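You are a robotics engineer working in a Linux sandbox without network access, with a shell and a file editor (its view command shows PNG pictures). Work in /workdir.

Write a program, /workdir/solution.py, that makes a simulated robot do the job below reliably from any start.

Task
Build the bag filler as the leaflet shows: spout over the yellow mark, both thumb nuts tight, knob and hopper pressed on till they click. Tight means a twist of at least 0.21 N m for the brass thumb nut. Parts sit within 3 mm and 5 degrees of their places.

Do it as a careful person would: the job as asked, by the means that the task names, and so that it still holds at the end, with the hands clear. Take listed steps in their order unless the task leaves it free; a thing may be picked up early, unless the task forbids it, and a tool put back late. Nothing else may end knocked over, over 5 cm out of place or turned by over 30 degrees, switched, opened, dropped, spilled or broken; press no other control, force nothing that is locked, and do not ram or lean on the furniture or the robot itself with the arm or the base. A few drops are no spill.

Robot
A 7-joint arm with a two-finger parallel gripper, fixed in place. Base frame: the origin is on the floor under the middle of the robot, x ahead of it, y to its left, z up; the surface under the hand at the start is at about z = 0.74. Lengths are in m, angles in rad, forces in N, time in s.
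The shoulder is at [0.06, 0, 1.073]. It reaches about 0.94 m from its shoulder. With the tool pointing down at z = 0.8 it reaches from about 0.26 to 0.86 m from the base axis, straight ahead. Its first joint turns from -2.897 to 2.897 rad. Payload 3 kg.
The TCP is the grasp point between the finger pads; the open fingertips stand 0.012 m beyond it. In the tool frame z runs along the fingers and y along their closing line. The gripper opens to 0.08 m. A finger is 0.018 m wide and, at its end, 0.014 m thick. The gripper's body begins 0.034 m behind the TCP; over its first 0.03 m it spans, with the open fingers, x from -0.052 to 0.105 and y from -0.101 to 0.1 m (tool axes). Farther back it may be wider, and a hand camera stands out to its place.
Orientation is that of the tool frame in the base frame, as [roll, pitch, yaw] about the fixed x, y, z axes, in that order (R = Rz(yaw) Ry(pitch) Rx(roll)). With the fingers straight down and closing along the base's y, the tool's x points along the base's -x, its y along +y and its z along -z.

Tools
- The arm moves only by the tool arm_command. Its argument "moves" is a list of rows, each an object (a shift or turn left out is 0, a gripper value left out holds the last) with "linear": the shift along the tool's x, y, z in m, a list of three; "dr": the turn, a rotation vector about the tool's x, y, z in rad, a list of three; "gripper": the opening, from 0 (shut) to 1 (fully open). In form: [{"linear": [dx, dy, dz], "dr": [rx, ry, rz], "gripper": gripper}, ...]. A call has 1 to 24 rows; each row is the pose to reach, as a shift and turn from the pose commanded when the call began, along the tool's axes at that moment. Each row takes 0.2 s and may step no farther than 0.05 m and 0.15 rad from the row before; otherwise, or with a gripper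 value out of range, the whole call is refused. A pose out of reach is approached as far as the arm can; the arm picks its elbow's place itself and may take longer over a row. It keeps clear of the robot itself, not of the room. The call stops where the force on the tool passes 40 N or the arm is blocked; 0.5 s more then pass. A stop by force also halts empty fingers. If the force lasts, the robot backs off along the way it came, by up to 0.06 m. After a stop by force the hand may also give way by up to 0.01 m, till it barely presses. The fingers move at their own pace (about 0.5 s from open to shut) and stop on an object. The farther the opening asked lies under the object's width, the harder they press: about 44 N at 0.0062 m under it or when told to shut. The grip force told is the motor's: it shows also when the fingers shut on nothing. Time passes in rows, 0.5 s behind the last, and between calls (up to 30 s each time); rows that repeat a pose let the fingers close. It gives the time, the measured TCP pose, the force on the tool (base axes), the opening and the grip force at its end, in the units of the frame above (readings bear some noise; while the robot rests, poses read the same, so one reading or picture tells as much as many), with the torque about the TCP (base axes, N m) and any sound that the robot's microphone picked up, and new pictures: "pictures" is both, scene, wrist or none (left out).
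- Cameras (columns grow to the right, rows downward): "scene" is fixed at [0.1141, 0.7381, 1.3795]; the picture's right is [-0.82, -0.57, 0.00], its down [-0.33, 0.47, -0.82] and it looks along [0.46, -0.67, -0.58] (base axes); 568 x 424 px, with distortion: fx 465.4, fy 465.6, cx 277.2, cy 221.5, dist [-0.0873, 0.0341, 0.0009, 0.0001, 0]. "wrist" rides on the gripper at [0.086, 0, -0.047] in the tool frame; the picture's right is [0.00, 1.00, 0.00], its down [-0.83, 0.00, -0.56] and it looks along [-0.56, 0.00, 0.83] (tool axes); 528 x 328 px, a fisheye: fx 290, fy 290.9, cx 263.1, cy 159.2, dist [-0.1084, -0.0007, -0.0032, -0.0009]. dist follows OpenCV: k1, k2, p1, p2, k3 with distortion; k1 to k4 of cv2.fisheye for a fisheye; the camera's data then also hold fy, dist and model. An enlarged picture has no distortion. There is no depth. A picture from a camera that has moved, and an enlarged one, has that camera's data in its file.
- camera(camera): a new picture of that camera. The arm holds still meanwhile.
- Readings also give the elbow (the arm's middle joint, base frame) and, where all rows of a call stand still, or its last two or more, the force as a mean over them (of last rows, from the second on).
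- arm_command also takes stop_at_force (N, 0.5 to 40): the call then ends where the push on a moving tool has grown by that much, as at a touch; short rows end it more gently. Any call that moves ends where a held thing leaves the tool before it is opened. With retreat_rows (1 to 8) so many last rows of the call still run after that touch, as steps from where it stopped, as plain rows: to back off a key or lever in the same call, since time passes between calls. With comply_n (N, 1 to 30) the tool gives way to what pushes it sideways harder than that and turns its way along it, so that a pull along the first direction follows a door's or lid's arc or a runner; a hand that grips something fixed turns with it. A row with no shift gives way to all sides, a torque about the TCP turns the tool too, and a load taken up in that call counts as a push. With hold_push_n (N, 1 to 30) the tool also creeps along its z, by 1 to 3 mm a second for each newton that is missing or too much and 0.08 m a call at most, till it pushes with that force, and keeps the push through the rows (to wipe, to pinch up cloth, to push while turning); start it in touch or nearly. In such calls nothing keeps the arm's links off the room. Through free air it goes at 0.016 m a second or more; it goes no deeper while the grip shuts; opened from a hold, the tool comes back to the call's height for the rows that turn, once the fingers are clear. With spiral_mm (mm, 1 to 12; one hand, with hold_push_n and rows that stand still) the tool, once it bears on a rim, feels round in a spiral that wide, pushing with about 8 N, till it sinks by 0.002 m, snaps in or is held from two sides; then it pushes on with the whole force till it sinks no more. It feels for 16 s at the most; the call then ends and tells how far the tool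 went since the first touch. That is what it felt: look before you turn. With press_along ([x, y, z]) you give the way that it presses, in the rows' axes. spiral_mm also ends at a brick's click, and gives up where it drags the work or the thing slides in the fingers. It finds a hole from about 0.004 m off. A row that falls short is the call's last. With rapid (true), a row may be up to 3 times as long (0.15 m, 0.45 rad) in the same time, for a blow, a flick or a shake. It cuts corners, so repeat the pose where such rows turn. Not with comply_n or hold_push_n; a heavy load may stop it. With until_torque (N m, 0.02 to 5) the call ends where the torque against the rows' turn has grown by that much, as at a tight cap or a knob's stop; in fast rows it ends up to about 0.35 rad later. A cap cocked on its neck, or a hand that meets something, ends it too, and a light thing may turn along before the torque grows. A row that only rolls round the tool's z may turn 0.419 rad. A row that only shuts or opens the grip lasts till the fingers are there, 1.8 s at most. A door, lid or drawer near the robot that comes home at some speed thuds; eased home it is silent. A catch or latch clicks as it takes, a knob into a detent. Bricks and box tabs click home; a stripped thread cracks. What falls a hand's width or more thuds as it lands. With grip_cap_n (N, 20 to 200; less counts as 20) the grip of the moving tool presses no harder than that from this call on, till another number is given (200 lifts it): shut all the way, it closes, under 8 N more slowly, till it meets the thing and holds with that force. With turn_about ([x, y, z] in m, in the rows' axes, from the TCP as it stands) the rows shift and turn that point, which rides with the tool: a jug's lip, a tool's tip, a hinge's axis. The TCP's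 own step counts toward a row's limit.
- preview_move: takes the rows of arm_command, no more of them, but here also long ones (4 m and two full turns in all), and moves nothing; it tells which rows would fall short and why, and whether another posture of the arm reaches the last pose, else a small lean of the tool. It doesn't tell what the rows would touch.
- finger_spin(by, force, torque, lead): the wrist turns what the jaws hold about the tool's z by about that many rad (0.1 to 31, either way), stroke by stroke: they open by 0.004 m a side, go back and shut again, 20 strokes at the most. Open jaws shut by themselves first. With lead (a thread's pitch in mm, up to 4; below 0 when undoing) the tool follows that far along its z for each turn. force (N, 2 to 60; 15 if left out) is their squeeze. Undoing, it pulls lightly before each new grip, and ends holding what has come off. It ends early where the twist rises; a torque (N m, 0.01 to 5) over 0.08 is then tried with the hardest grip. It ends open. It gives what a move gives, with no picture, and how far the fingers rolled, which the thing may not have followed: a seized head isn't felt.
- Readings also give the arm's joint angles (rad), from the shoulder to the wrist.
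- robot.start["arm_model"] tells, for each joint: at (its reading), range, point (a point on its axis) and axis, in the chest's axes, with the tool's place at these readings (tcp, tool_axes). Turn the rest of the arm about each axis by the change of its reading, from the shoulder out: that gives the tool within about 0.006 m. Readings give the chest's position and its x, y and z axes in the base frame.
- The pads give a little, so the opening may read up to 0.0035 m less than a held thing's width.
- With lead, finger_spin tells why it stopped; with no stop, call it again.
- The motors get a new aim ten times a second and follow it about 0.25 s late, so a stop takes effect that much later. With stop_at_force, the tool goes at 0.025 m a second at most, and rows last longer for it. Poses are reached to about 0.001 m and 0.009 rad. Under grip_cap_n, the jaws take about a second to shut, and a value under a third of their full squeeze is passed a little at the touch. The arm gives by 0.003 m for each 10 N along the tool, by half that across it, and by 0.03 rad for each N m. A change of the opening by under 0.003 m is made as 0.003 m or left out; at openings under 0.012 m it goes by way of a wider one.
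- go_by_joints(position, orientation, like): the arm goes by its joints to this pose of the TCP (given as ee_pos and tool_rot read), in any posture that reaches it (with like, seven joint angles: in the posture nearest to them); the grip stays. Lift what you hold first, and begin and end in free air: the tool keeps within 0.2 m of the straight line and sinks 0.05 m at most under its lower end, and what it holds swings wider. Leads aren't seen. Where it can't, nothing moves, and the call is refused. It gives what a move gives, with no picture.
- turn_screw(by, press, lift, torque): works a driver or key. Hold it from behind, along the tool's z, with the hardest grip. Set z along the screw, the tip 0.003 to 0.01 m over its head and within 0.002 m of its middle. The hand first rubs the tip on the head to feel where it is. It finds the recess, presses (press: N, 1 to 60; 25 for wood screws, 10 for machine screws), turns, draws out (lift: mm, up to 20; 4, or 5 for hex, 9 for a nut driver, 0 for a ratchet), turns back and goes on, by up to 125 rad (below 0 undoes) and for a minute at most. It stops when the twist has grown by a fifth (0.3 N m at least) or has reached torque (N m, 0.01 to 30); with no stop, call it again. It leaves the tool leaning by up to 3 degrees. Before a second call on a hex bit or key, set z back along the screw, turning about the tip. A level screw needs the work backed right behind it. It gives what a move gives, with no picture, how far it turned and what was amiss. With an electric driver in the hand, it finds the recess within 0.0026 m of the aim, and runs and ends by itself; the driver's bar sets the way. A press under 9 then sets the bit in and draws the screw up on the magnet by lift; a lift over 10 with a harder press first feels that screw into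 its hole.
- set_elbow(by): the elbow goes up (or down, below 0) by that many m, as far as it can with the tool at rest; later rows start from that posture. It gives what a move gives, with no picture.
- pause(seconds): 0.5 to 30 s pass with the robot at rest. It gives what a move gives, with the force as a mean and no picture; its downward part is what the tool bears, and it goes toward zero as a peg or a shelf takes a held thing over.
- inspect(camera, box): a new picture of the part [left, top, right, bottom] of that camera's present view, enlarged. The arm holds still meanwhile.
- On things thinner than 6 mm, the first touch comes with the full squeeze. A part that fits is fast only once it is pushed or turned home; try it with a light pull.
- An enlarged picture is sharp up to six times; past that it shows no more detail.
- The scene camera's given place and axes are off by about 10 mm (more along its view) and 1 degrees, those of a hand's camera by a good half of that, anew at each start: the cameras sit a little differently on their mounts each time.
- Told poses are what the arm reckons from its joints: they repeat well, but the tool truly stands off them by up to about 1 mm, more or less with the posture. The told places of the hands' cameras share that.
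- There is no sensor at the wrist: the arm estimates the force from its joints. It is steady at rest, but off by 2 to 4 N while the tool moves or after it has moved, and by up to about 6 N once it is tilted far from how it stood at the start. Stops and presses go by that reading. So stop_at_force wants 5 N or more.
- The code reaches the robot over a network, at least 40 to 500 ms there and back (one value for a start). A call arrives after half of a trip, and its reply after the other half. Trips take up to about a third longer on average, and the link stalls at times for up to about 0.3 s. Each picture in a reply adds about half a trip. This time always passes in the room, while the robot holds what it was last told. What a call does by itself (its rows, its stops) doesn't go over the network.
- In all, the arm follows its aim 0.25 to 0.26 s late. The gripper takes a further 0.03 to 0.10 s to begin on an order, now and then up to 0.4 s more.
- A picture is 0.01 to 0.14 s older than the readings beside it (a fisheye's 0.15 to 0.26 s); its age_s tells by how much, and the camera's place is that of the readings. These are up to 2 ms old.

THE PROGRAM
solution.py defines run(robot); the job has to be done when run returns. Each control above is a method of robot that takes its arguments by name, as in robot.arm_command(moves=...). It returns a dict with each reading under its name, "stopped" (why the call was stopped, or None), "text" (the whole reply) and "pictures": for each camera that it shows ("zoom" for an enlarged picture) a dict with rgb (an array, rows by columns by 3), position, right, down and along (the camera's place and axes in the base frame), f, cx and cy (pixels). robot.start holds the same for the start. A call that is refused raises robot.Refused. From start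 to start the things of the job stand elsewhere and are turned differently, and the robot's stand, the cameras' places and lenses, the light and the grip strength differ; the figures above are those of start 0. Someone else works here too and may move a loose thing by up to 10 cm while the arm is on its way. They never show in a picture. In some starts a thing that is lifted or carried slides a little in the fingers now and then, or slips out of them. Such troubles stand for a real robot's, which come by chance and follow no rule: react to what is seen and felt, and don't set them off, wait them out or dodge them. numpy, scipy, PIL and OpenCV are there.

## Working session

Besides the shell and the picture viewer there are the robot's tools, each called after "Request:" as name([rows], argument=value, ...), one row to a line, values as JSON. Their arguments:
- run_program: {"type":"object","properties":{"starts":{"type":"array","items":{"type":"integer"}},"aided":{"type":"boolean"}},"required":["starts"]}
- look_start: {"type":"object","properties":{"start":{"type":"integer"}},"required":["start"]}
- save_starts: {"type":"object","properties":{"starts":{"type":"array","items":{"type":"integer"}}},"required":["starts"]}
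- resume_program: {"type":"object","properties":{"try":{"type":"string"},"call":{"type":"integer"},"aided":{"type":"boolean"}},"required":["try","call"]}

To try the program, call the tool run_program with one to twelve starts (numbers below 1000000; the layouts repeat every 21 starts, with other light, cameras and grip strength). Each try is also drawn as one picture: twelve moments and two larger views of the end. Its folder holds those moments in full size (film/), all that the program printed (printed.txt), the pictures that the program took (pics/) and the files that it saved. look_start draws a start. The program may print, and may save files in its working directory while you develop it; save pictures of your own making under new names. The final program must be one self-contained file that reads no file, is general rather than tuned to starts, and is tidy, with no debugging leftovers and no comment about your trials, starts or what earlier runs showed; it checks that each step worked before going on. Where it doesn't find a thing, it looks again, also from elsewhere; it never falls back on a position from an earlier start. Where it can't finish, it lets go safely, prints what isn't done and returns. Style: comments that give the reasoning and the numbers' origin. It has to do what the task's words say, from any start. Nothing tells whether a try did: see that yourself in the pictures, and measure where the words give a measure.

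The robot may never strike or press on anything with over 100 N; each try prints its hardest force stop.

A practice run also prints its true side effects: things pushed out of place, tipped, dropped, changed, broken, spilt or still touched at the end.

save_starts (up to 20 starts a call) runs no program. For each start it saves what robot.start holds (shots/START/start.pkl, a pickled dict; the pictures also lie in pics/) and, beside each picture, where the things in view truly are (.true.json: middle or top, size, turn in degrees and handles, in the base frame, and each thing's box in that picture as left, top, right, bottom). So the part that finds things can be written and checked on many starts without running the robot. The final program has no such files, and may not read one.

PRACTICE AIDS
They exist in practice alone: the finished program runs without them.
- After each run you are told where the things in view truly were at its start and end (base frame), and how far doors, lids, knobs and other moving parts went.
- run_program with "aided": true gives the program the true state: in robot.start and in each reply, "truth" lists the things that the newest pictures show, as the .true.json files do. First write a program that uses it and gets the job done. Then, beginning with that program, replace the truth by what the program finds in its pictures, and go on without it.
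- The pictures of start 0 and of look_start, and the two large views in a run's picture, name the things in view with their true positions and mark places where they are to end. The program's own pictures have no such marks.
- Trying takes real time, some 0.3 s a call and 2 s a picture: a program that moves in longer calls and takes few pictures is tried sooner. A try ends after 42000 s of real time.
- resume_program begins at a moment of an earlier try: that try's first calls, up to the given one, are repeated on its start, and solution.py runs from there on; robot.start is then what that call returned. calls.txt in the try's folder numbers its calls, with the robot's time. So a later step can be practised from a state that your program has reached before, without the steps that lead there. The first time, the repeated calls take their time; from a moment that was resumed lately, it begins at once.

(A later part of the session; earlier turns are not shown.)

```bash
cd /workdir && ls && wc -l src/*.py
```

```text
ana.py
build.py
dev
mont.py
pics
runs
shots
solution.py
src
start0
   114 src/00_head.py
   197 src/10_shapes.py
   244 src/20_vision.py
   320 src/30_survey.py
   213 src/40_arm.py
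   223 src/50_plan.py
   277 src/60_job.py
   479 src/70_mount.py
  2067 total
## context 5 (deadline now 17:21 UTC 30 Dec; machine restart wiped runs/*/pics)
dev build logs to runs/*/log.txt; dev/ed.py rep(); dev/t_fall.py = mock with fallen parts; rough_pick added
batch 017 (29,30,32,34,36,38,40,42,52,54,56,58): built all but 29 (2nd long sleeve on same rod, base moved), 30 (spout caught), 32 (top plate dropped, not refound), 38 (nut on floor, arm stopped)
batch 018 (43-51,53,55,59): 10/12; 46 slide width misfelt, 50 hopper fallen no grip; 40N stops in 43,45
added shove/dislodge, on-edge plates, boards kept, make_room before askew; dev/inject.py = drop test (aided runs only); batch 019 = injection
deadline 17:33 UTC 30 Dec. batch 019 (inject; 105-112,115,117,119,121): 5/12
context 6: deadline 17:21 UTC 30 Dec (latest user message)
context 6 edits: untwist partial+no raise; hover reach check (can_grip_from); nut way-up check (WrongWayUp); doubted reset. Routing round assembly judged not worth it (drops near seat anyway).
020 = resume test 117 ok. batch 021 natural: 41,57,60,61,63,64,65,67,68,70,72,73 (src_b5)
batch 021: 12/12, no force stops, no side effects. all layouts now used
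```

```bash
cd /workdir && cat src/00_head.py src/10_shapes.py
```

```text
"""Builds the bag filler in the order of its leaflet.

The hand camera is first calibrated on the frame of the yellow mark. A survey from above gives
the rough places of the parts and a height map of all that the hand has to keep clear of. Each
part is then measured from near by, picked, measured again in the fingers, set on with a force
guard, and looked at in its place before the next one is fetched.

Frames: poses are 4x4 matrices. A part's origin is the middle of its underside, z up. The base's
x runs through its rods, with the mark on the -x side; the leaflet looks at it from -y.
Lengths are in m unless a name or comment says mm.
"""
import contextlib
import copy
import itertools
from collections import namedtuple

import cv2
import numpy as np
from scipy import ndimage
from scipy.optimize import least_squares
from scipy.spatial import cKDTree
from scipy.spatial.transform import Rotation

MM = 0.001
TABLE = 0.74


# ---------------------------------------------------------------------------------------------
# Poses
# ---------------------------------------------------------------------------------------------

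def pose(position=(0, 0, 0), rotation=np.eye(3)):
    matrix = np.eye(4)
    matrix[:3, :3] = rotation
    matrix[:3, 3] = position
    return matrix


def shift(x=0.0, y=0.0, z=0.0):
    return pose((x, y, z))


def turn(x=0.0, y=0.0, z=0.0):
    """A turn by this rotation vector."""
    return pose(rotation=Rotation.from_rotvec([x, y, z]).as_matrix())


def nudge(six):
    """Shift and rotation vector as a pose; also takes a stack of them."""
    six = np.asarray(six, float)
    matrix = np.zeros(six.shape[:-1] + (4, 4))
    matrix[..., :3, :3] = Rotation.from_rotvec(six[..., 3:]).as_matrix()
    matrix[..., :3, 3] = six[..., :3]
    matrix[..., 3, 3] = 1
    return matrix


def as_six(matrix):
    return np.r_[matrix[:3, 3], Rotation.from_matrix(matrix[:3, :3]).as_rotvec()]


inv = np.linalg.inv


def carry(matrix, points):
    """Points of a frame, told in the frame that its pose is given in."""
    return np.asarray(points) @ matrix[:3, :3].T + matrix[:3, 3]


def lifted(matrix, height):
    return shift(z=height) @ matrix


def level(x, y, z, yaw=0.0):
    return shift(x, y, z) @ turn(z=yaw)


def backed_off(tool, height):
    """The tool drawn back along its own axis till it has risen by this much."""
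    return tool @ shift(z=height / tool[2, 2])


def yaw_of(matrix):
    """Heading of the frame's x, read off its y so that a pitch does not matter."""
    return np.arctan2(-matrix[0, 1], matrix[1, 1])


def pitch_of(tool):
    return np.arctan2(tool[2, 0], -tool[2, 2])


def wrap(angle):
    return (angle + np.pi) % (2 * np.pi) - np.pi


def unit(vectors):
    return vectors / (np.linalg.norm(vectors, axis=-1, keepdims=True) + 1e-12)


def apart(a, b):
    """Level distance between two poses."""
    return np.linalg.norm(a[:2, 3] - b[:2, 3])


def hand_pose(position, yaw, pitch=0.0):
    """Fingers down, the camera behind them as seen along yaw; pitch > 0 lifts the camera."""
    return level(*position, yaw) @ turn(y=pitch) @ turn(y=np.pi)


def line(start, end, step=0.045):
    """Poses on the straight way, at most a step and 0.14 rad apart (rows may be 0.05 m, 0.15 rad)."""
    six = as_six(inv(start) @ end)
    count = int(max(np.linalg.norm(six[:3]) / step, np.linalg.norm(six[3:]) / 0.14)) + 1
    return list(start @ nudge(six * np.arange(1, count + 1)[:, None] / count))

# ---------------------------------------------------------------------------------------------
# Shapes. All sizes are in mm, measured on enlarged pictures of the parts.
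# Each piece tells its edges (points and directions) as seen from an eye, its inside and its surface.
# ---------------------------------------------------------------------------------------------

def circle(radius, z, centre):
    angles = np.linspace(0, 2 * np.pi, int(np.clip(radius / MM * 3, 32, 90)), endpoint=False)
    c, s = np.cos(angles), np.sin(angles)
    return np.c_[radius * c, radius * s, z + 0 * c] + centre, np.c_[-s, c, 0 * c]


def segment(a, b):
    count = int(np.clip(np.linalg.norm(b - a) / (3 * MM), 2, 40))
    share = (np.arange(count)[:, None] + 0.5) / count
    return a + share * (b - a), np.tile(unit(b - a), (count, 1))


class Turned:
    """A body of revolution: its outline as (radius, height), and the circles that show as edges."""

    def __init__(self, outline, circles, at=(0, 0), rounded=False):
        self.outline = np.array(outline, float).reshape(-1, 2) * MM
        self.centre = np.array([*at, 0.0]) * MM
        self.rounded = rounded
        self.circles = [circle(r * MM, z * MM, self.centre) for r, z in circles]

    def edges(self, eye):
        found = list(self.circles)
        eye = eye - self.centre
        towards = np.arctan2(eye[1], eye[0])
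        last = None
        for a, b in zip(self.outline[:-1], self.outline[1:]):
            # The silhouette lies where the surface normal is square to the line of sight.
            outward, upward = unit(np.array([b[1] - a[1], a[0] - b[0]]))
            cosine = (outward * a[0] + upward * (a[1] - eye[2])) / (outward * np.hypot(*eye[:2]) + 1e-9)
            if abs(cosine) < 1 and b[1] - a[1] > MM:
                for angle in towards + np.array([-1, 1]) * np.arccos(cosine):
                    ends = [np.array([r * np.cos(angle), r * np.sin(angle), z]) + self.centre for r, z in (a, b)]
                    found.append(segment(*ends))
            if self.rounded and last is not None:
                # Between two bands it runs along their common circle.
                points, directions = circle(*a, self.centre)
                facing = directions[:, 1] * np.cos(towards) - directions[:, 0] * np.sin(towards)
                between = (facing - last) * (facing - cosine) < 0
                found.append((points[between], directions[between]))
            last = cosine
        return found

    def holds(self, points, margin):
        points = points - self.centre
        radii, heights = self.outline.T
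        z = points[..., 2]
        return ((np.hypot(points[..., 0], points[..., 1]) < np.interp(z, heights, radii) + margin)
                & (z > heights[0] - margin) & (z < heights[-1] + margin))

    def cloud(self):
        if not len(self.outline):
            return np.zeros((0, 3))
        radii, heights = self.outline.T
        rings = [(np.interp(z, heights, radii), z) for z in np.r_[heights, np.arange(heights[0], heights[-1], 0.012)]]
        rings += [(r, heights[-1]) for r in np.arange(0, radii[-1], 0.008)]
        return np.vstack([circle(r, z, self.centre)[0][::2] for r, z in rings])


class Block:
    """A box, or with no height a printed rectangle. Only its level edges are sharp enough to use."""

    def __init__(self, x, y, z, underside=True, bore=(0, 0)):
        self.low, self.high = np.array([x, y, z], float).T * MM
        self.bore_x, self.bore_radius = np.array(bore) * MM
        self.lines = []
        for height in {self.high[2], self.low[2] if underside else self.high[2]}:
            corners = np.array([[x[i] * MM, y[j] * MM, height] for i, j in ((0, 0), (1, 0), (1, 1), (0, 1))])
            self.lines += [segment(corners[k - 1], corners[k]) for k in range(4)]

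    def edges(self, eye):
        return self.lines

    def holds(self, points, margin):
        return (np.all((points > self.low - margin) & (points < self.high + margin), axis=-1)
                & (np.hypot(points[..., 0] - self.bore_x, points[..., 1]) >= self.bore_radius))

    def cloud(self):
        axes = [np.linspace(a, b, int((b - a) / 0.008) + 2) for a, b in zip(self.low, self.high)]
        return np.stack(np.meshgrid(*axes), -1).reshape(-1, 3)


def hole(radius, z, x=0):
    return Turned([], [(radius, z)], (x, 0))


class Shape:
    def __init__(self, *pieces):
        self.pieces = pieces
        self.clouds = {piece: cloud for piece in pieces if len(cloud := piece.cloud())}
        self.solids = [(piece, cloud.min(0), cloud.max(0)) for piece, cloud in self.clouds.items()]
        self.cloud = np.vstack(list(self.clouds.values()))   # for the clearance checks
        self.low, self.high = self.cloud.min(0), self.cloud.max(0)
        self.height = self.high[2]
        self.middle = (self.low + self.high) / 2
        self.corners = np.array(list(itertools.product(*zip(self.low, self.high))))

    def grown(self, margin):
        return self.corners + np.sign(self.corners - self.middle) * margin

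    def holds(self, points, margin=0.0):
        return np.any([piece.holds(points, margin) for piece, _, _ in self.solids], axis=0)

    def hides(self, points, eye):
        """Which points lie behind the shape; the margin lets grazing lines of sight pass."""
        hidden = np.zeros(len(points), bool)
        rays = unit(eye - points) + 1e-12
        for piece, low, high in self.solids:
            bounds = (np.array([low, high])[:, None] - points) / rays
            enter = np.maximum(bounds.min(0).max(1), 0.7 * MM)
            leave = np.minimum(bounds.max(0).min(1), np.linalg.norm(eye - points, axis=1))
            near = (enter < leave) & ~hidden
            steps = enter[near, None] + (leave - enter)[near, None] * np.linspace(0, 1, 24) ** 1.5
            hidden[near] = piece.holds(points[near, None] + rays[near, None] * steps[..., None], -0.25 * MM).any(1)
        return hidden

    def edges(self, eye):
        points, directions = map(np.vstack, zip(*(e for piece in self.pieces for e in piece.edges(eye))))
        seen = ~self.hides(points, eye)
        return points[seen], directions[seen]


ROD_X = 100 * MM
MARK_X = -40 * MM          # the mark and the spout's hole
PIN = (25.5 * MM, -43 * MM)
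BASE_TOP = 14 * MM
ROD_TOP = 174 * MM
MARK_ON_BASE = shift(MARK_X, 0, BASE_TOP)
THREAD_PITCH = 1.25 * MM   # M8


def mark_lines(x, z):
    """The two sides of the mark's black line, and the mark's own edge."""
    return [Block((x - a, x + a), (-b, b), (z, z)) for a, b in ((30.5, 20.5), (31.6, 21.6), (35, 25))]


def rod(x):
    return Turned([(4, 14), (4, 171.5), (3, 174)], [(3, 174)], (x, 0))


def sleeve(height):
    return Shape(Turned([(10, 0), (10, height)], [(10, 0), (4.55, 0), (9.9, height), (4.55, height)]))


SHAPES = {
    "leaflet": Shape(Block((-210, 210), (0, 297), (0, 0))),
    "mark": Shape(*mark_lines(0, 0)),
    "base": Shape(Block((-125, 125), (-50, 50), (2, 14)), rod(-100), rod(100), *mark_lines(-40, 14)),
    "long sleeve": sleeve(95),
    "short sleeve": sleeve(27),
    "bed": Shape(Block((-118, 118), (-28, 28), (0, 10), bore=(-40, 19.5)),
                 Block((-84, 84), (23, 28), (9, 16), False), Block((-84, 84), (-28, -23), (9, 16), False),
                 hole(4.75, 10, -100), hole(4.75, 10, 100), hole(21.2, 10, -40)),
    "spout": Shape(Turned([(15, 0), (17, 35.5), (20.5, 39.5)], [(15, 0), (20.4, 39.5), (16.4, 39.5)])),
    "slide": Shape(Block((-69, 69), (-22, 22), (0, 26)), Block((12, 39), (-56, -21), (10, 20), False),
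                   hole(16, 26, -20), Turned([(4, 20), (4, 31), (3, 32)], [(4, 31), (3, 32)], (25.5, -43))),
    "top plate": Shape(Block((-118, 118), (-26, 26), (0, 10), bore=(0, 19)),
                       hole(4.75, 10, -100), hole(4.75, 10, 100), hole(19, 8.3)),
    "nut": Shape(Turned([(9, 0), (9, 4.9), (14.6, 5), (14.6, 16)],
                        [(5.25, 0), (4.25, 1), (8.9, 0.3), (14.6, 5), (14.5, 16), (4.3, 16)])),
    "knob": Shape(Turned([(9, 0), (9, 7), (12.3, 15), (13.4, 21), (12.4, 26.5), (7.5, 30.5), (0, 31.7)],
                         [(9, 0)], rounded=True)),
    "hopper": Shape(Turned([(18.7, 0), (18.7, 7.9), (24, 8), (24, 23), (45.5, 50), (45, 78)],
                           [(18.7, 0), (24, 8), (45, 78), (42, 78)])),
    "lid": Shape(Turned([(41, 0), (41, 5.9), (47, 6), (47, 9.9), (8, 10), (8, 19.9), (12, 20), (12, 32)],
                        [(46.6, 6), (46.6, 10), (11.6, 20), (11.3, 31.7)])),
}


class Thing:
    """One part and where it is."""

    def __init__(self, kind, place):
        self.kind, self.shape, self.pose = kind, SHAPES[kind], place

    def points(self):
        return carry(self.pose, self.shape.cloud)

    def middle(self):
        return carry(self.pose, self.shape.middle)

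    def foot(self):
        return self.points()[:, 2].min()

    def lean(self):
        """Degrees off upright; a sleeve is the same at both ends."""
        cosine = abs(self.pose[2, 2]) if "sleeve" in self.kind else self.pose[2, 2]
        return np.degrees(np.arccos(np.clip(cosine, -1, 1)))

    def hides(self, points, view):
        return self.shape.hides(carry(inv(self.pose), points), (inv(self.pose) @ view.pose)[:3, 3])
```

```bash
cd /workdir && cat src/70_mount.py
```

```text
# ---------------------------------------------------------------------------------------------
# The job
# ---------------------------------------------------------------------------------------------

TIGHT = 0.4         # N m: the 0.21 asked for, plus the 0.19 by which the reading wanders
SEATED = 2.8 * MM   # within the 3 mm asked for
ATTEMPTS = 8        # for each step


class Job(Workplace):
    def __init__(self, robot):
        super().__init__(robot)
        self.first_sight = self.first_support = None   # of the held part, right after the grip
        self.resting = None                            # how it lay, as on the table over the origin
        self.unfastened = False                        # the last part has yet to be screwed or pressed
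        self.least_room = LEAST_ROOM                   # for a pick; less as a last resort

    # ----- Picking and setting down -----

    def see_in_hand(self, expected):
        """The part's pose in the tool's frame, its support, and how far that is from the expected.

        The pads centre it, but it can slide and tip. A round part's tilt is hard to see, so a
        change has to fit clearly better than none.
        """
        part, tool = self.held, self.arm.pose
        part.pose = tool @ expected
        views = [self.picture_of(part, 12 * MM)]
        twist = 0.7 * (part.kind in PLATES)
        found, support = fit(views, part.shape, part.pose, spans(1.5, 1, 1.5, yaw=twist),
                             spans(0.5, 0.5, 0.5, pitch=0.2, yaw=twist), frame=tool)
        for reach in (6, 16):
            other, rival = fit(views, part.shape, part.pose, spans(reach, 1, reach, pitch=reach, yaw=twist), frame=tool)
            if rival > support + CLEARLY_MORE:
                found, support = other, rival
        corners = part.shape.corners
        return inv(tool) @ found, support, np.linalg.norm(carry(found, corners) - carry(part.pose, corners), axis=1).max()

    def follow_slide(self):
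        """Corrects the grasp by what the part has moved since it was gripped; True if it has.

        Comparing with the first sight cancels the fit's bias along the line of sight.
        """
        seen, support, moved = self.see_in_hand(self.first_sight)
        say("slide", as_six(seen @ inv(self.first_sight)) * 1e3, support, moved * 1e3)  # DEV
        if support < 0.55 * self.first_support:
            self.arm.move(self.arm.aim)
            self.feel_for_part()
            raise Trouble(f"the {self.held.kind} is no longer as it was gripped")
        if moved > 1.2 * MM:
            self.grasp, self.first_sight = inv(seen) @ self.first_sight @ self.grasp, seen
        return moved > 1.2 * MM

    def check_way_up(self, nut, found, support, views):
        """A nut's wheel looks the same from both sides, but stands 5 mm higher when the neck is down."""
        others = self.things(nut)

        def rating(place, support):
            return support - abs(grounded(Thing("nut", place), others) - place)[2, 3] / (25 * MM)

        before, nut.pose = nut.pose, nut.pose @ shift(z=nut.shape.height) @ turn(y=np.pi)
        rival, rival_support = self.measure(nut, views, 12, 10)
        say("way up", rating(found, support), rating(rival, rival_support))  # DEV
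        if rating(rival, rival_support) > max(rating(found, support), 0.45):
            nut.pose = grounded(Thing("nut", rival), others)
            raise WrongWayUp("it lies the other way up")
        nut.pose = before

    def aim_at(self, part):
        """Measures a part from over it. A plate that was shifted along itself still meets many of its
        edges where they were, so plates are sought farther round."""
        views = [self.picture_of(part, 14 * MM)]
        found, support = self.measure(part, views, 40 if part.kind in PLATES else 12, 10)
        say("hover", (found - part.pose)[:3, 3] * 1e3, support, part.foot(), part.lean())  # DEV
        if part.kind == "nut" and abs(found[2, 2]) > 0.9:
            self.check_way_up(part, found, support, views)
        if support < SOME_SUPPORT:
            self.doubted.append(part)
        if support < SOME_SUPPORT or apart(found, part.pose) > 14 * MM:
            raise Trouble(f"the {part.kind} is not where it was seen")
        part.pose = self.levelled(part, found, grounded(Thing(part.kind, found), self.things(part))[2, 3], views)

    def pick(self, part, pick):
        arm = self.arm
        reach = pick.grasp @ shift(y=pick.aside)
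        part.pose = pick.tool @ inv(reach)
        arm.fingers(pick.opening)
        self.travel(hovering(pick.tool, part.points()))
        self.aim_at(part)
        tool = part.pose @ reach
        if arm.probe(backed_off(tool, 15 * MM), 12 * MM):
            arm.settle(backed_off(tool, 15 * MM))
            arm.probe(tool, 4 * MM)
        if np.linalg.norm((arm.pose - tool)[:3, 3]) > 2.5 * MM:
            tips = box_corners(finger_boxes(pick.opening)[:1])
            self.touched = np.vstack([self.touched, carry(arm.pose, tips[tips[:, 2] > 0])])
            arm.move(backed_off(arm.aim, 30 * MM), 15 * MM)
            raise Trouble(f"the fingers did not get round the {part.kind}")
        arm.fingers(0, grip_cap_n=30 if part.kind == "hopper" else 200)   # its wall is thin plastic
        say("grip", arm.width * 1e3, arm.reply["gripper_force"], arm.reply["force"], as_six(inv(tool) @ arm.pose) * 1e3)  # DEV
        if abs(arm.width - pick.width + MM) > pick.slack or arm.width < 0.5 * MM:
            arm.fingers(pick.opening)
            arm.move(backed_off(arm.aim, 30 * MM), 15 * MM)
            self.doubted.append(part)
            raise Trouble(f"what the fingers felt was not the {part.kind}")
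        # Where the hand stands off its aim, the part lies that much off, unless the pads centre it.
        self.grasp = pick.grasp @ nudge(as_six(inv(tool) @ arm.pose) * [1, 0, 1, 0, 1, 0])
        self.held, self.held_width = part, arm.width
        self.resting = turn(z=-yaw_of(tool)) @ shift(*-part.middle()[:2], TABLE - part.foot()) @ part.pose
        self.first_sight, self.first_support, off = self.see_in_hand(inv(self.grasp))
        say("first", as_six(self.first_sight @ self.grasp) * 1e3, self.first_support, off * 1e3)  # DEV
        if off > 3 * MM:
            self.grasp = inv(self.first_sight)
        # Slowly off a peg (22 mm high) that it may stand on. No part weighs over 3 N, and none is forced.
        free = arm.move(lifted(tool, 30 * MM), 10 * MM, stop_at_force=25)
        self.feel_for_part()
        if not free:
            self.let_go(part.pose)
            self.doubted.append(part)
            raise Trouble(f"the {part.kind} does not come up")

    def let_go(self, place):
        self.arm.fingers(self.held_width + PLAY + 3 * MM)
        self.held.pose, self.held = place, None
        self.arm.move(lifted(self.arm.aim, 30 * MM), 15 * MM)

    def free_places(self, part, resting):
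        """Level frames on the floor with bare table for the resting part; roomy and near ones first.

        Their x runs across the arm, since the hand can lean farthest to the sides.
        """
        taken, bare = cKDTree(self.obstacles(part.pose, part, radius=2.0)[:, :2]), cKDTree(self.bare)
        places = []
        for radius, angle in itertools.product(np.arange(0.36, 0.66, 0.04), np.arange(-1.5, 1.5, 0.1)):
            for twist in (np.pi / 2, 0)[:1 + (part.kind in PLATES)]:
                place = level(*around(radius, angle, 0)[:3, 3], angle + twist)
                ground = carry(place @ resting, part.shape.cloud[::7])[:, :2]
                free = taken.query(ground)[0].min()
                if free > 25 * MM and apart(place, self.built[0].pose) < OWN_AREA - 0.1 and bare.query(ground)[0].max() < 15 * MM:
                    places.append((apart(place, part.pose) - 6 * min(free, 0.14) + abs(radius - 0.5), place))
        return [place for _, place in sorted(places, key=lambda pair: pair[0])]

    def set_down(self, tool):
        place = tool @ inv(self.grasp)
        self.travel(lifted(tool, 30 * MM))
        self.follow_slide()
        self.travel(lifted(place, 15 * MM) @ self.grasp)
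        self.arm.probe(lifted(place, -MM) @ self.grasp, 2 * MM)
        self.feel_for_part()
        self.let_go(place)

    def clear_top(self, part):
        """Takes the loose things that stand on a part off it."""
        for thing in self.loose:
            if thing is not part and part.shape.holds(carry(inv(part.pose), [*thing.middle()[:2], thing.foot() - 5 * MM])):
                if not self.put_aside(thing):
                    raise Trouble(f"the {thing.kind} stands on the {part.kind}")

    def put_aside(self, part, suits=lambda moved: True, askew=True):
        """Takes the part to a free place, as near to upright as can be; False if there is no way.

        So close to the table the hand can't turn by a right angle. A squat part is then let go still
        leaning, as little as can be, and tips the rest of the way: a knob from 27 degrees, a nut from 40.
        """
        self.clear_top(part)
        kind, now, obstacles = part.kind, part.lean(), self.obstacles(part.pose, part)
        for lean in (lean for lean in LOOKS[kind].leans if lean < now + 25):
            places = self.free_places(part, rest(kind, lean, TABLE))[:12:4]
            for short in (0,) if now - lean < 45 or kind == "long sleeve" else (0, 10, 20, 30):
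                for place in places:
                    plan = plan_move(part, place @ rest(kind, lean + short, TABLE), obstacles, self.obstacles(place, part),
                                     self.least_room, askew=askew and kind != "long sleeve" and now < 45)
                    if not plan:
                        break
                    moved = Thing(kind, place @ rest(kind, lean, TABLE))
                    if lean or suits(moved):
                        say("aside", kind, place[:2, 3] * 1e3, np.degrees([pitch_of(plan.pick.tool), plan.pick.tool[2, 1], pitch_of(plan.place)]), now, lean, short, plan.cost)  # DEV
                        self.pick(part, plan.pick)
                        self.set_down(plan.place)
                        if short:
                            part.pose = moved.pose
                        return True
        return False

    def make_room(self, part):
        """Puts aside a neighbour that keeps the hand from the part; False if that is no help."""
        def free_without(*others):
            obstacles = self.obstacles(part.pose, part, *others)
            return any(best_pick(part, grasp, width, obstacles, self.least_room)
                       for _, width, grasp in grasps(part.kind, False))

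        near = cKDTree(part.points())
        distance = {thing: near.query(thing.points())[0].min() for thing in self.loose if thing is not part}
        neighbours = sorted((thing for thing in distance if distance[thing] < 0.11), key=distance.get)
        if free_without() or not free_without(*neighbours):
            return False
        return any(map(self.put_aside, [thing for thing in neighbours if free_without(thing)] or neighbours))

    def dislodge(self, part):
        """The last resort for a part that can't be gripped properly: lifts or pushes it out of its place."""
        obstacles = self.obstacles(part.pose, part)
        if part.lean() > 1 and not on_edge(part) and (pick := rough_pick(part, obstacles, self.least_room)):
            say("rough", np.degrees(pitch_of(pick.tool)), pick.width * 1e3, pick.cost)  # DEV
            self.pick(part, pick)
            return True
        shove = best_shove(part, obstacles, self.obstacles(part.pose, *self.loose), self.bare, self.least_room)
        # The close look makes sure that nothing foreign is pushed.
        if not shove or self.look_at(part, shove[0], 12, 12 * MM)[0] is None:
            return False
        start, end = shove
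        say("shove", start[:3, 3] * 1e3, end[:3, 3] * 1e3, np.degrees(pitch_of(start)))  # DEV
        self.arm.fingers(0, grip_cap_n=20)
        self.travel(hovering(start, part.points()))
        if self.arm.probe(start, 6 * MM):
            self.arm.probe(end, 5 * MM)
        self.arm.move(backed_off(self.arm.aim, 50 * MM), 15 * MM)
        self.lost = part
        return True

    def prepare(self, step, goal):
        """A part for the step and a plan for it. Where no one grasp will do, it is first stood elsewhere."""
        def plan_for(thing):
            plans = (plan_move(thing, goal, self.obstacles(thing.pose, part), self.obstacles(goal, part),
                               self.least_room, drop * MM) for drop in step.drops)
            return next(filter(None, plans), None)

        parts = [thing for thing in self.loose if thing.kind == step.kind]
        if not parts:
            self.doubted = []
            raise Trouble(f"no {step.kind} is to be seen")
        # The highest first: that one stands on something, and may be in the other's way.
        part = max(parts, key=lambda thing: round(thing.middle()[2] / 0.003) - apart(thing.pose, goal))
        self.clear_top(part)
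        for _ in range(6):
            plan = plan_for(part)
            # A fallen part is best stood up first; only the short sleeve is squared well enough by the pads.
            ready = plan and (part.lean() < 1 or part.kind == "short sleeve")
            if not ready and self.put_aside(part, plan_for, askew=False):
                continue
            if plan:
                say("plan", plan.cost, np.degrees([pitch_of(plan.pick.tool), pitch_of(plan.place)]), plan.drop * 1e3, posture(plan.pick.tool).stretch * 1e3, plan.pick.grasp[:3, 3] * 1e3, plan.pick.aside * 1e3)  # DEV
                return part, plan
            if not (self.make_room(part) or self.put_aside(part, plan_for)):
                break
        if self.dislodge(part):
            raise Trouble(f"the {part.kind} lay too awkwardly to be gripped")
        self.doubted.append(part)
        self.least_room, self.touched = MM, self.touched[:0]
        raise Trouble(f"there is no way to grip the {part.kind}")

    # ----- Mounting -----

    def find_host(self, host, like):
        """One view errs by about 1 mm, so a small difference is only taken by half."""
        found, _ = self.look_at(host, like, 8 if host.kind == "base" else 3, 3 * MM)
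        if found is None:
            raise Trouble(f"the {host.kind} is not where it was")
        change = inv(host.pose) @ found
        say("host", as_six(change) * 1e3)  # DEV
        if np.abs(carry(change, host.shape.corners) - host.shape.corners).max() < 3 * MM:
            found = host.pose @ nudge(as_six(change) / 2)
        if host is self.built[0]:
            self.move_base(found)
        host.pose = found

    def lower(self, seated, step, drop):
        """Lowers the held part from over its entry; True if it gets to where it is to be let go."""
        arm = self.arm
        end = drop or -2 * MM
        inside = max(step.entry - 4 * MM, drop + 1.5 * MM)

        def height():
            return arm.pose[2, 3] - seated[2, 3]

        if not arm.probe(lifted(seated, step.entry + 4 * MM), 5 * MM):
            return False
        arm.settle(lifted(seated, step.entry + 4 * MM))
        if not arm.probe(lifted(seated, max(step.entry - 7 * MM, end)), 1.5 * MM) and height() > inside:
            self.feel_for_part()
            arm.spiral()
            say("spiral", (arm.pose - seated)[:3, 3] * 1e3)  # DEV
        # From here on the host leads: going on from where it has pushed the hand eases the side load.
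        for _ in range(3):
            if not drop + 1.5 * MM < height() <= inside:
                break
            arm.move(lifted(arm.pose, end - height()), 4 * MM, still=1, stop_at_force=GUARD)
        self.feel_for_part()
        say("down", (arm.pose - seated)[:3, 3] * 1e3, arm.reply["force"])  # DEV
        return height() <= min(inside, drop + 10 * MM)

    def set_on(self, step, host, seat, plan):
        for attempt in range(3):
            if attempt:
                self.find_host(host, plan.place)
            for _ in range(4):
                self.travel(lifted(host.pose @ seat, step.entry + 20 * MM) @ self.grasp)
                if not self.follow_slide():
                    break
            if self.lower(host.pose @ seat @ self.grasp, step, plan.drop):
                return self.let_go(host.pose @ step.seat)
            above = (lifted(host.pose @ seat, step.entry + 20 * MM) @ self.grasp)[2, 3]
            self.arm.move(lifted(self.arm.aim, above - self.arm.aim[2, 3]), 10 * MM)
        raise Trouble(f"the {step.kind} does not go on")

    def sits(self, part, entry):
        """Looks whether the part is at its seat; a slanting sight shows its height.

        If it isn't, but has caught above it or beside it, it is given that pose.
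        """
        seat = part.pose
        found, views = self.look_at(part, hand_pose((0, 0, 0), yaw_of(self.arm.aim), -0.3), 8, SEATED)
        if found is None:
            rise = min(entry, 40 * MM) / 2
            found, support = fit(views, part.shape, lifted(seat, rise), spans(12, 12, rise / MM + 4, 10, 10, 4),
                                 others=self.occluders(part, self.arm.pose))
            say("caught", as_six(inv(part.pose) @ found) * 1e3, support)  # DEV
            if support < SOME_SUPPORT:
                self.lost = part
                raise Trouble(f"the {part.kind} is not on its seat")
        say("check", as_six(inv(part.pose) @ found) * 1e3)  # DEV
        if np.linalg.norm((found - seat)[:3, 3]) < SEATED and found[2, 2] > np.cos(0.07):
            return True
        part.pose = found
        return False

    def host_of(self, step):
        return next(thing for thing in self.built if thing.kind == step.host)

    def place(self, step):
        host = self.host_of(step)
        for _ in range(3):
            part, plan = self.prepare(step, host.pose @ step.seat)
            seat = inv(host.pose) @ plan.place @ inv(plan.pick.grasp)   # turned as suits the hand
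            self.find_host(host, plan.place)
            self.pick(part, plan.pick)
            self.arm.clicked = False
            try:
                self.set_on(step, host, seat, plan)
            except Trouble:
                # What slips out right over its seat may well have dropped into it.
                if self.held or apart(self.lost.pose, host.pose @ step.seat) > 20 * MM:
                    raise
                part.pose = host.pose @ step.seat
            if self.sits(part, step.entry):
                self.loose.remove(part)
                self.built.append(part)
                self.unfastened = step.sink > 0
                return
        raise Trouble(f"the {step.kind} keeps catching")

    # ----- Fastening -----

    def screw_down(self, nut, sink):
        """Runs the nut down in long strokes of the wrist, then tightens it.

        The least grip slips round a seated nut before the twist can do harm, so it serves for the
        quick strokes. The tightening is slow, at the full grip, and has to be felt twice running.
        """
        arm = self.arm
        middle = carry(nut.pose, [0, 0, 20 * MM - sink])   # the pads span the wheel all the way down
        half_stroke, opening = LAST_JOINT[1] - 0.4, GRIPS["nut"][0].width * MM + 2 * PLAY
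        start = hand_pose(middle, azimuth(middle) - LAST_JOINT[0])
        arm.fingers(opening)
        self.travel(lifted(start, 25 * MM))
        arm.settle(lifted(start, 25 * MM))
        if not arm.probe(start, 5 * MM):
            raise Trouble("the fingers did not get round the nut")

        def turn_back(to):
            arm.roll(to - yaw_of(inv(start) @ arm.aim), 0.41, opening)

        def holds_against(twist):
            turn_back(0)
            arm.fingers(0, grip_cap_n=200)
            return not arm.roll(0.9, 0.04, until_torque=twist) and "torque" in arm.reply["stopped"]

        needed = sink / THREAD_PITCH * np.pi / half_stroke
        tight = False
        for stroke in range(1, int(2 * needed)):
            turn_back(-half_stroke)
            free = arm.roll(2 * half_stroke, 0.41, 0, grip_cap_n=20, until_torque=0.3)
            say("stroke", stroke, (arm.pose - start)[:3, 3] * 1e3, arm.width * 1e3, arm.reply["force"], arm.reply["ft_torque"][2])  # DEV
            if arm.width < 25 * MM:
                break
            if stroke > needed - (0 if free else 2):
                # A weak grip may slip before the reading has grown by the whole margin.
                twist = TIGHT if stroke < needed + 4 else 0.3
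                tight = holds_against(twist) and holds_against(twist)
                if tight:
                    break
        arm.fingers(opening)
        arm.move(lifted(arm.aim, 30 * MM), 15 * MM)
        if not tight:
            raise Trouble("the nut does not get tight")

    def press_home(self, part):
        """Presses with the fingertips, shut on the knob and spread on the hopper's rim, till it clicks."""
        arm = self.arm
        opening = 73 * MM if part.kind == "hopper" else 0.0
        touch = carry(part.pose, [0, 0, part.shape.height + 12 * MM])
        obstacles = self.obstacles(part.pose, part)
        tool = min(filter(reachable, (hand_pose(touch, yaw_of(arm.aim) + twist) for twist in np.arange(8) * np.pi / 4)),
                   key=lambda tool: strain(tool, opening, obstacles)[0], default=None)
        if tool is None:
            raise Trouble(f"the {part.kind} is out of reach")
        arm.fingers(opening, grip_cap_n=20)
        self.travel(lifted(tool, 15 * MM))
        arm.settle(lifted(tool, 15 * MM))
        arm.probe(tool, 3 * MM)
        # The arm gives like a spring of 2 to 3 N per mm, so each stage adds some 10 N, up to 45 N.
        for depth in np.arange(6, 23, 4) * MM:
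            if arm.clicked or not arm.move(lifted(tool, -depth), 1.5 * MM, still=1):
                break
            say("press", (arm.pose - tool)[:3, 3] * 1e3, arm.reply["force"])  # DEV
        arm.move(lifted(tool, 20 * MM), 8 * MM)
        if not arm.clicked:
            raise Trouble(f"the {part.kind} did not click")

    def fasten(self, step):
        part = self.built[-1]
        part.pose = self.host_of(step).pose @ step.seat
        if part.kind == "nut":
            self.screw_down(part, step.sink)
        elif not self.arm.clicked:
            self.press_home(part)
        part.pose = lifted(part.pose, -step.sink)
        if part.kind == "nut" and not self.sits(part, step.sink):
            raise Trouble("the nut has stuck before its seat")
        self.unfastened = False

    # ----- The whole -----

    def free_hand(self):
        """Lays what is held on the table, the way up that it was found, and lifts the hand clear."""
        if self.held:
            pick = Pick(0, self.arm.aim, self.grasp, self.held_width, 0)
            self.arm.move(lifted(self.arm.aim, 20 * MM), 10 * MM)
            for place in self.free_places(self.held, self.resting):
                plan = best_place(self.held.kind, pick, place @ self.resting, self.obstacles(place), 0.02)
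                if plan:
                    self.travel(lifted(plan.place, 40 * MM))
                    self.arm.probe(lifted(plan.place, plan.drop or -MM), 3 * MM)
                    self.let_go(place @ self.resting)
                    break
        self.travel(drawn_in(lifted(self.arm.aim, max(0, SURVEY_HEIGHT - self.arm.aim[2, 3]))))

    def steps_left(self):
        return STEPS[max(len(self.built) - 1 - self.unfastened, 0):]

    def build(self):
        """After any trouble the whole workplace is looked over anew."""
        troubles, unsure = 0, True
        while self.steps_left() and troubles < ATTEMPTS:
            step = self.steps_left()[0]
            try:
                if unsure:
                    self.free_hand()
                    self.look_round()
                    unsure = False
                if not self.unfastened:
                    self.place(step)
                if self.unfastened:
                    self.fasten(step)
                troubles, self.least_room, self.touched = 0, LEAST_ROOM, self.touched[:0]
            except (Trouble, self.arm.robot.Refused) as trouble:
                print(f"Trouble with the {step.kind}: {trouble}.")
                troubles, unsure = troubles + 1, not isinstance(trouble, WrongWayUp)


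def run(robot):
    job = Job(robot)
    job.build()
    try:
        job.free_hand()
    except (Trouble, robot.Refused) as trouble:
        print(f"The hand could not be put out of the way: {trouble}.")
    left = [step.kind for step in job.steps_left()]
    print(f"Not done: {', '.join(left)}." if left else "The bag filler is built.")
```

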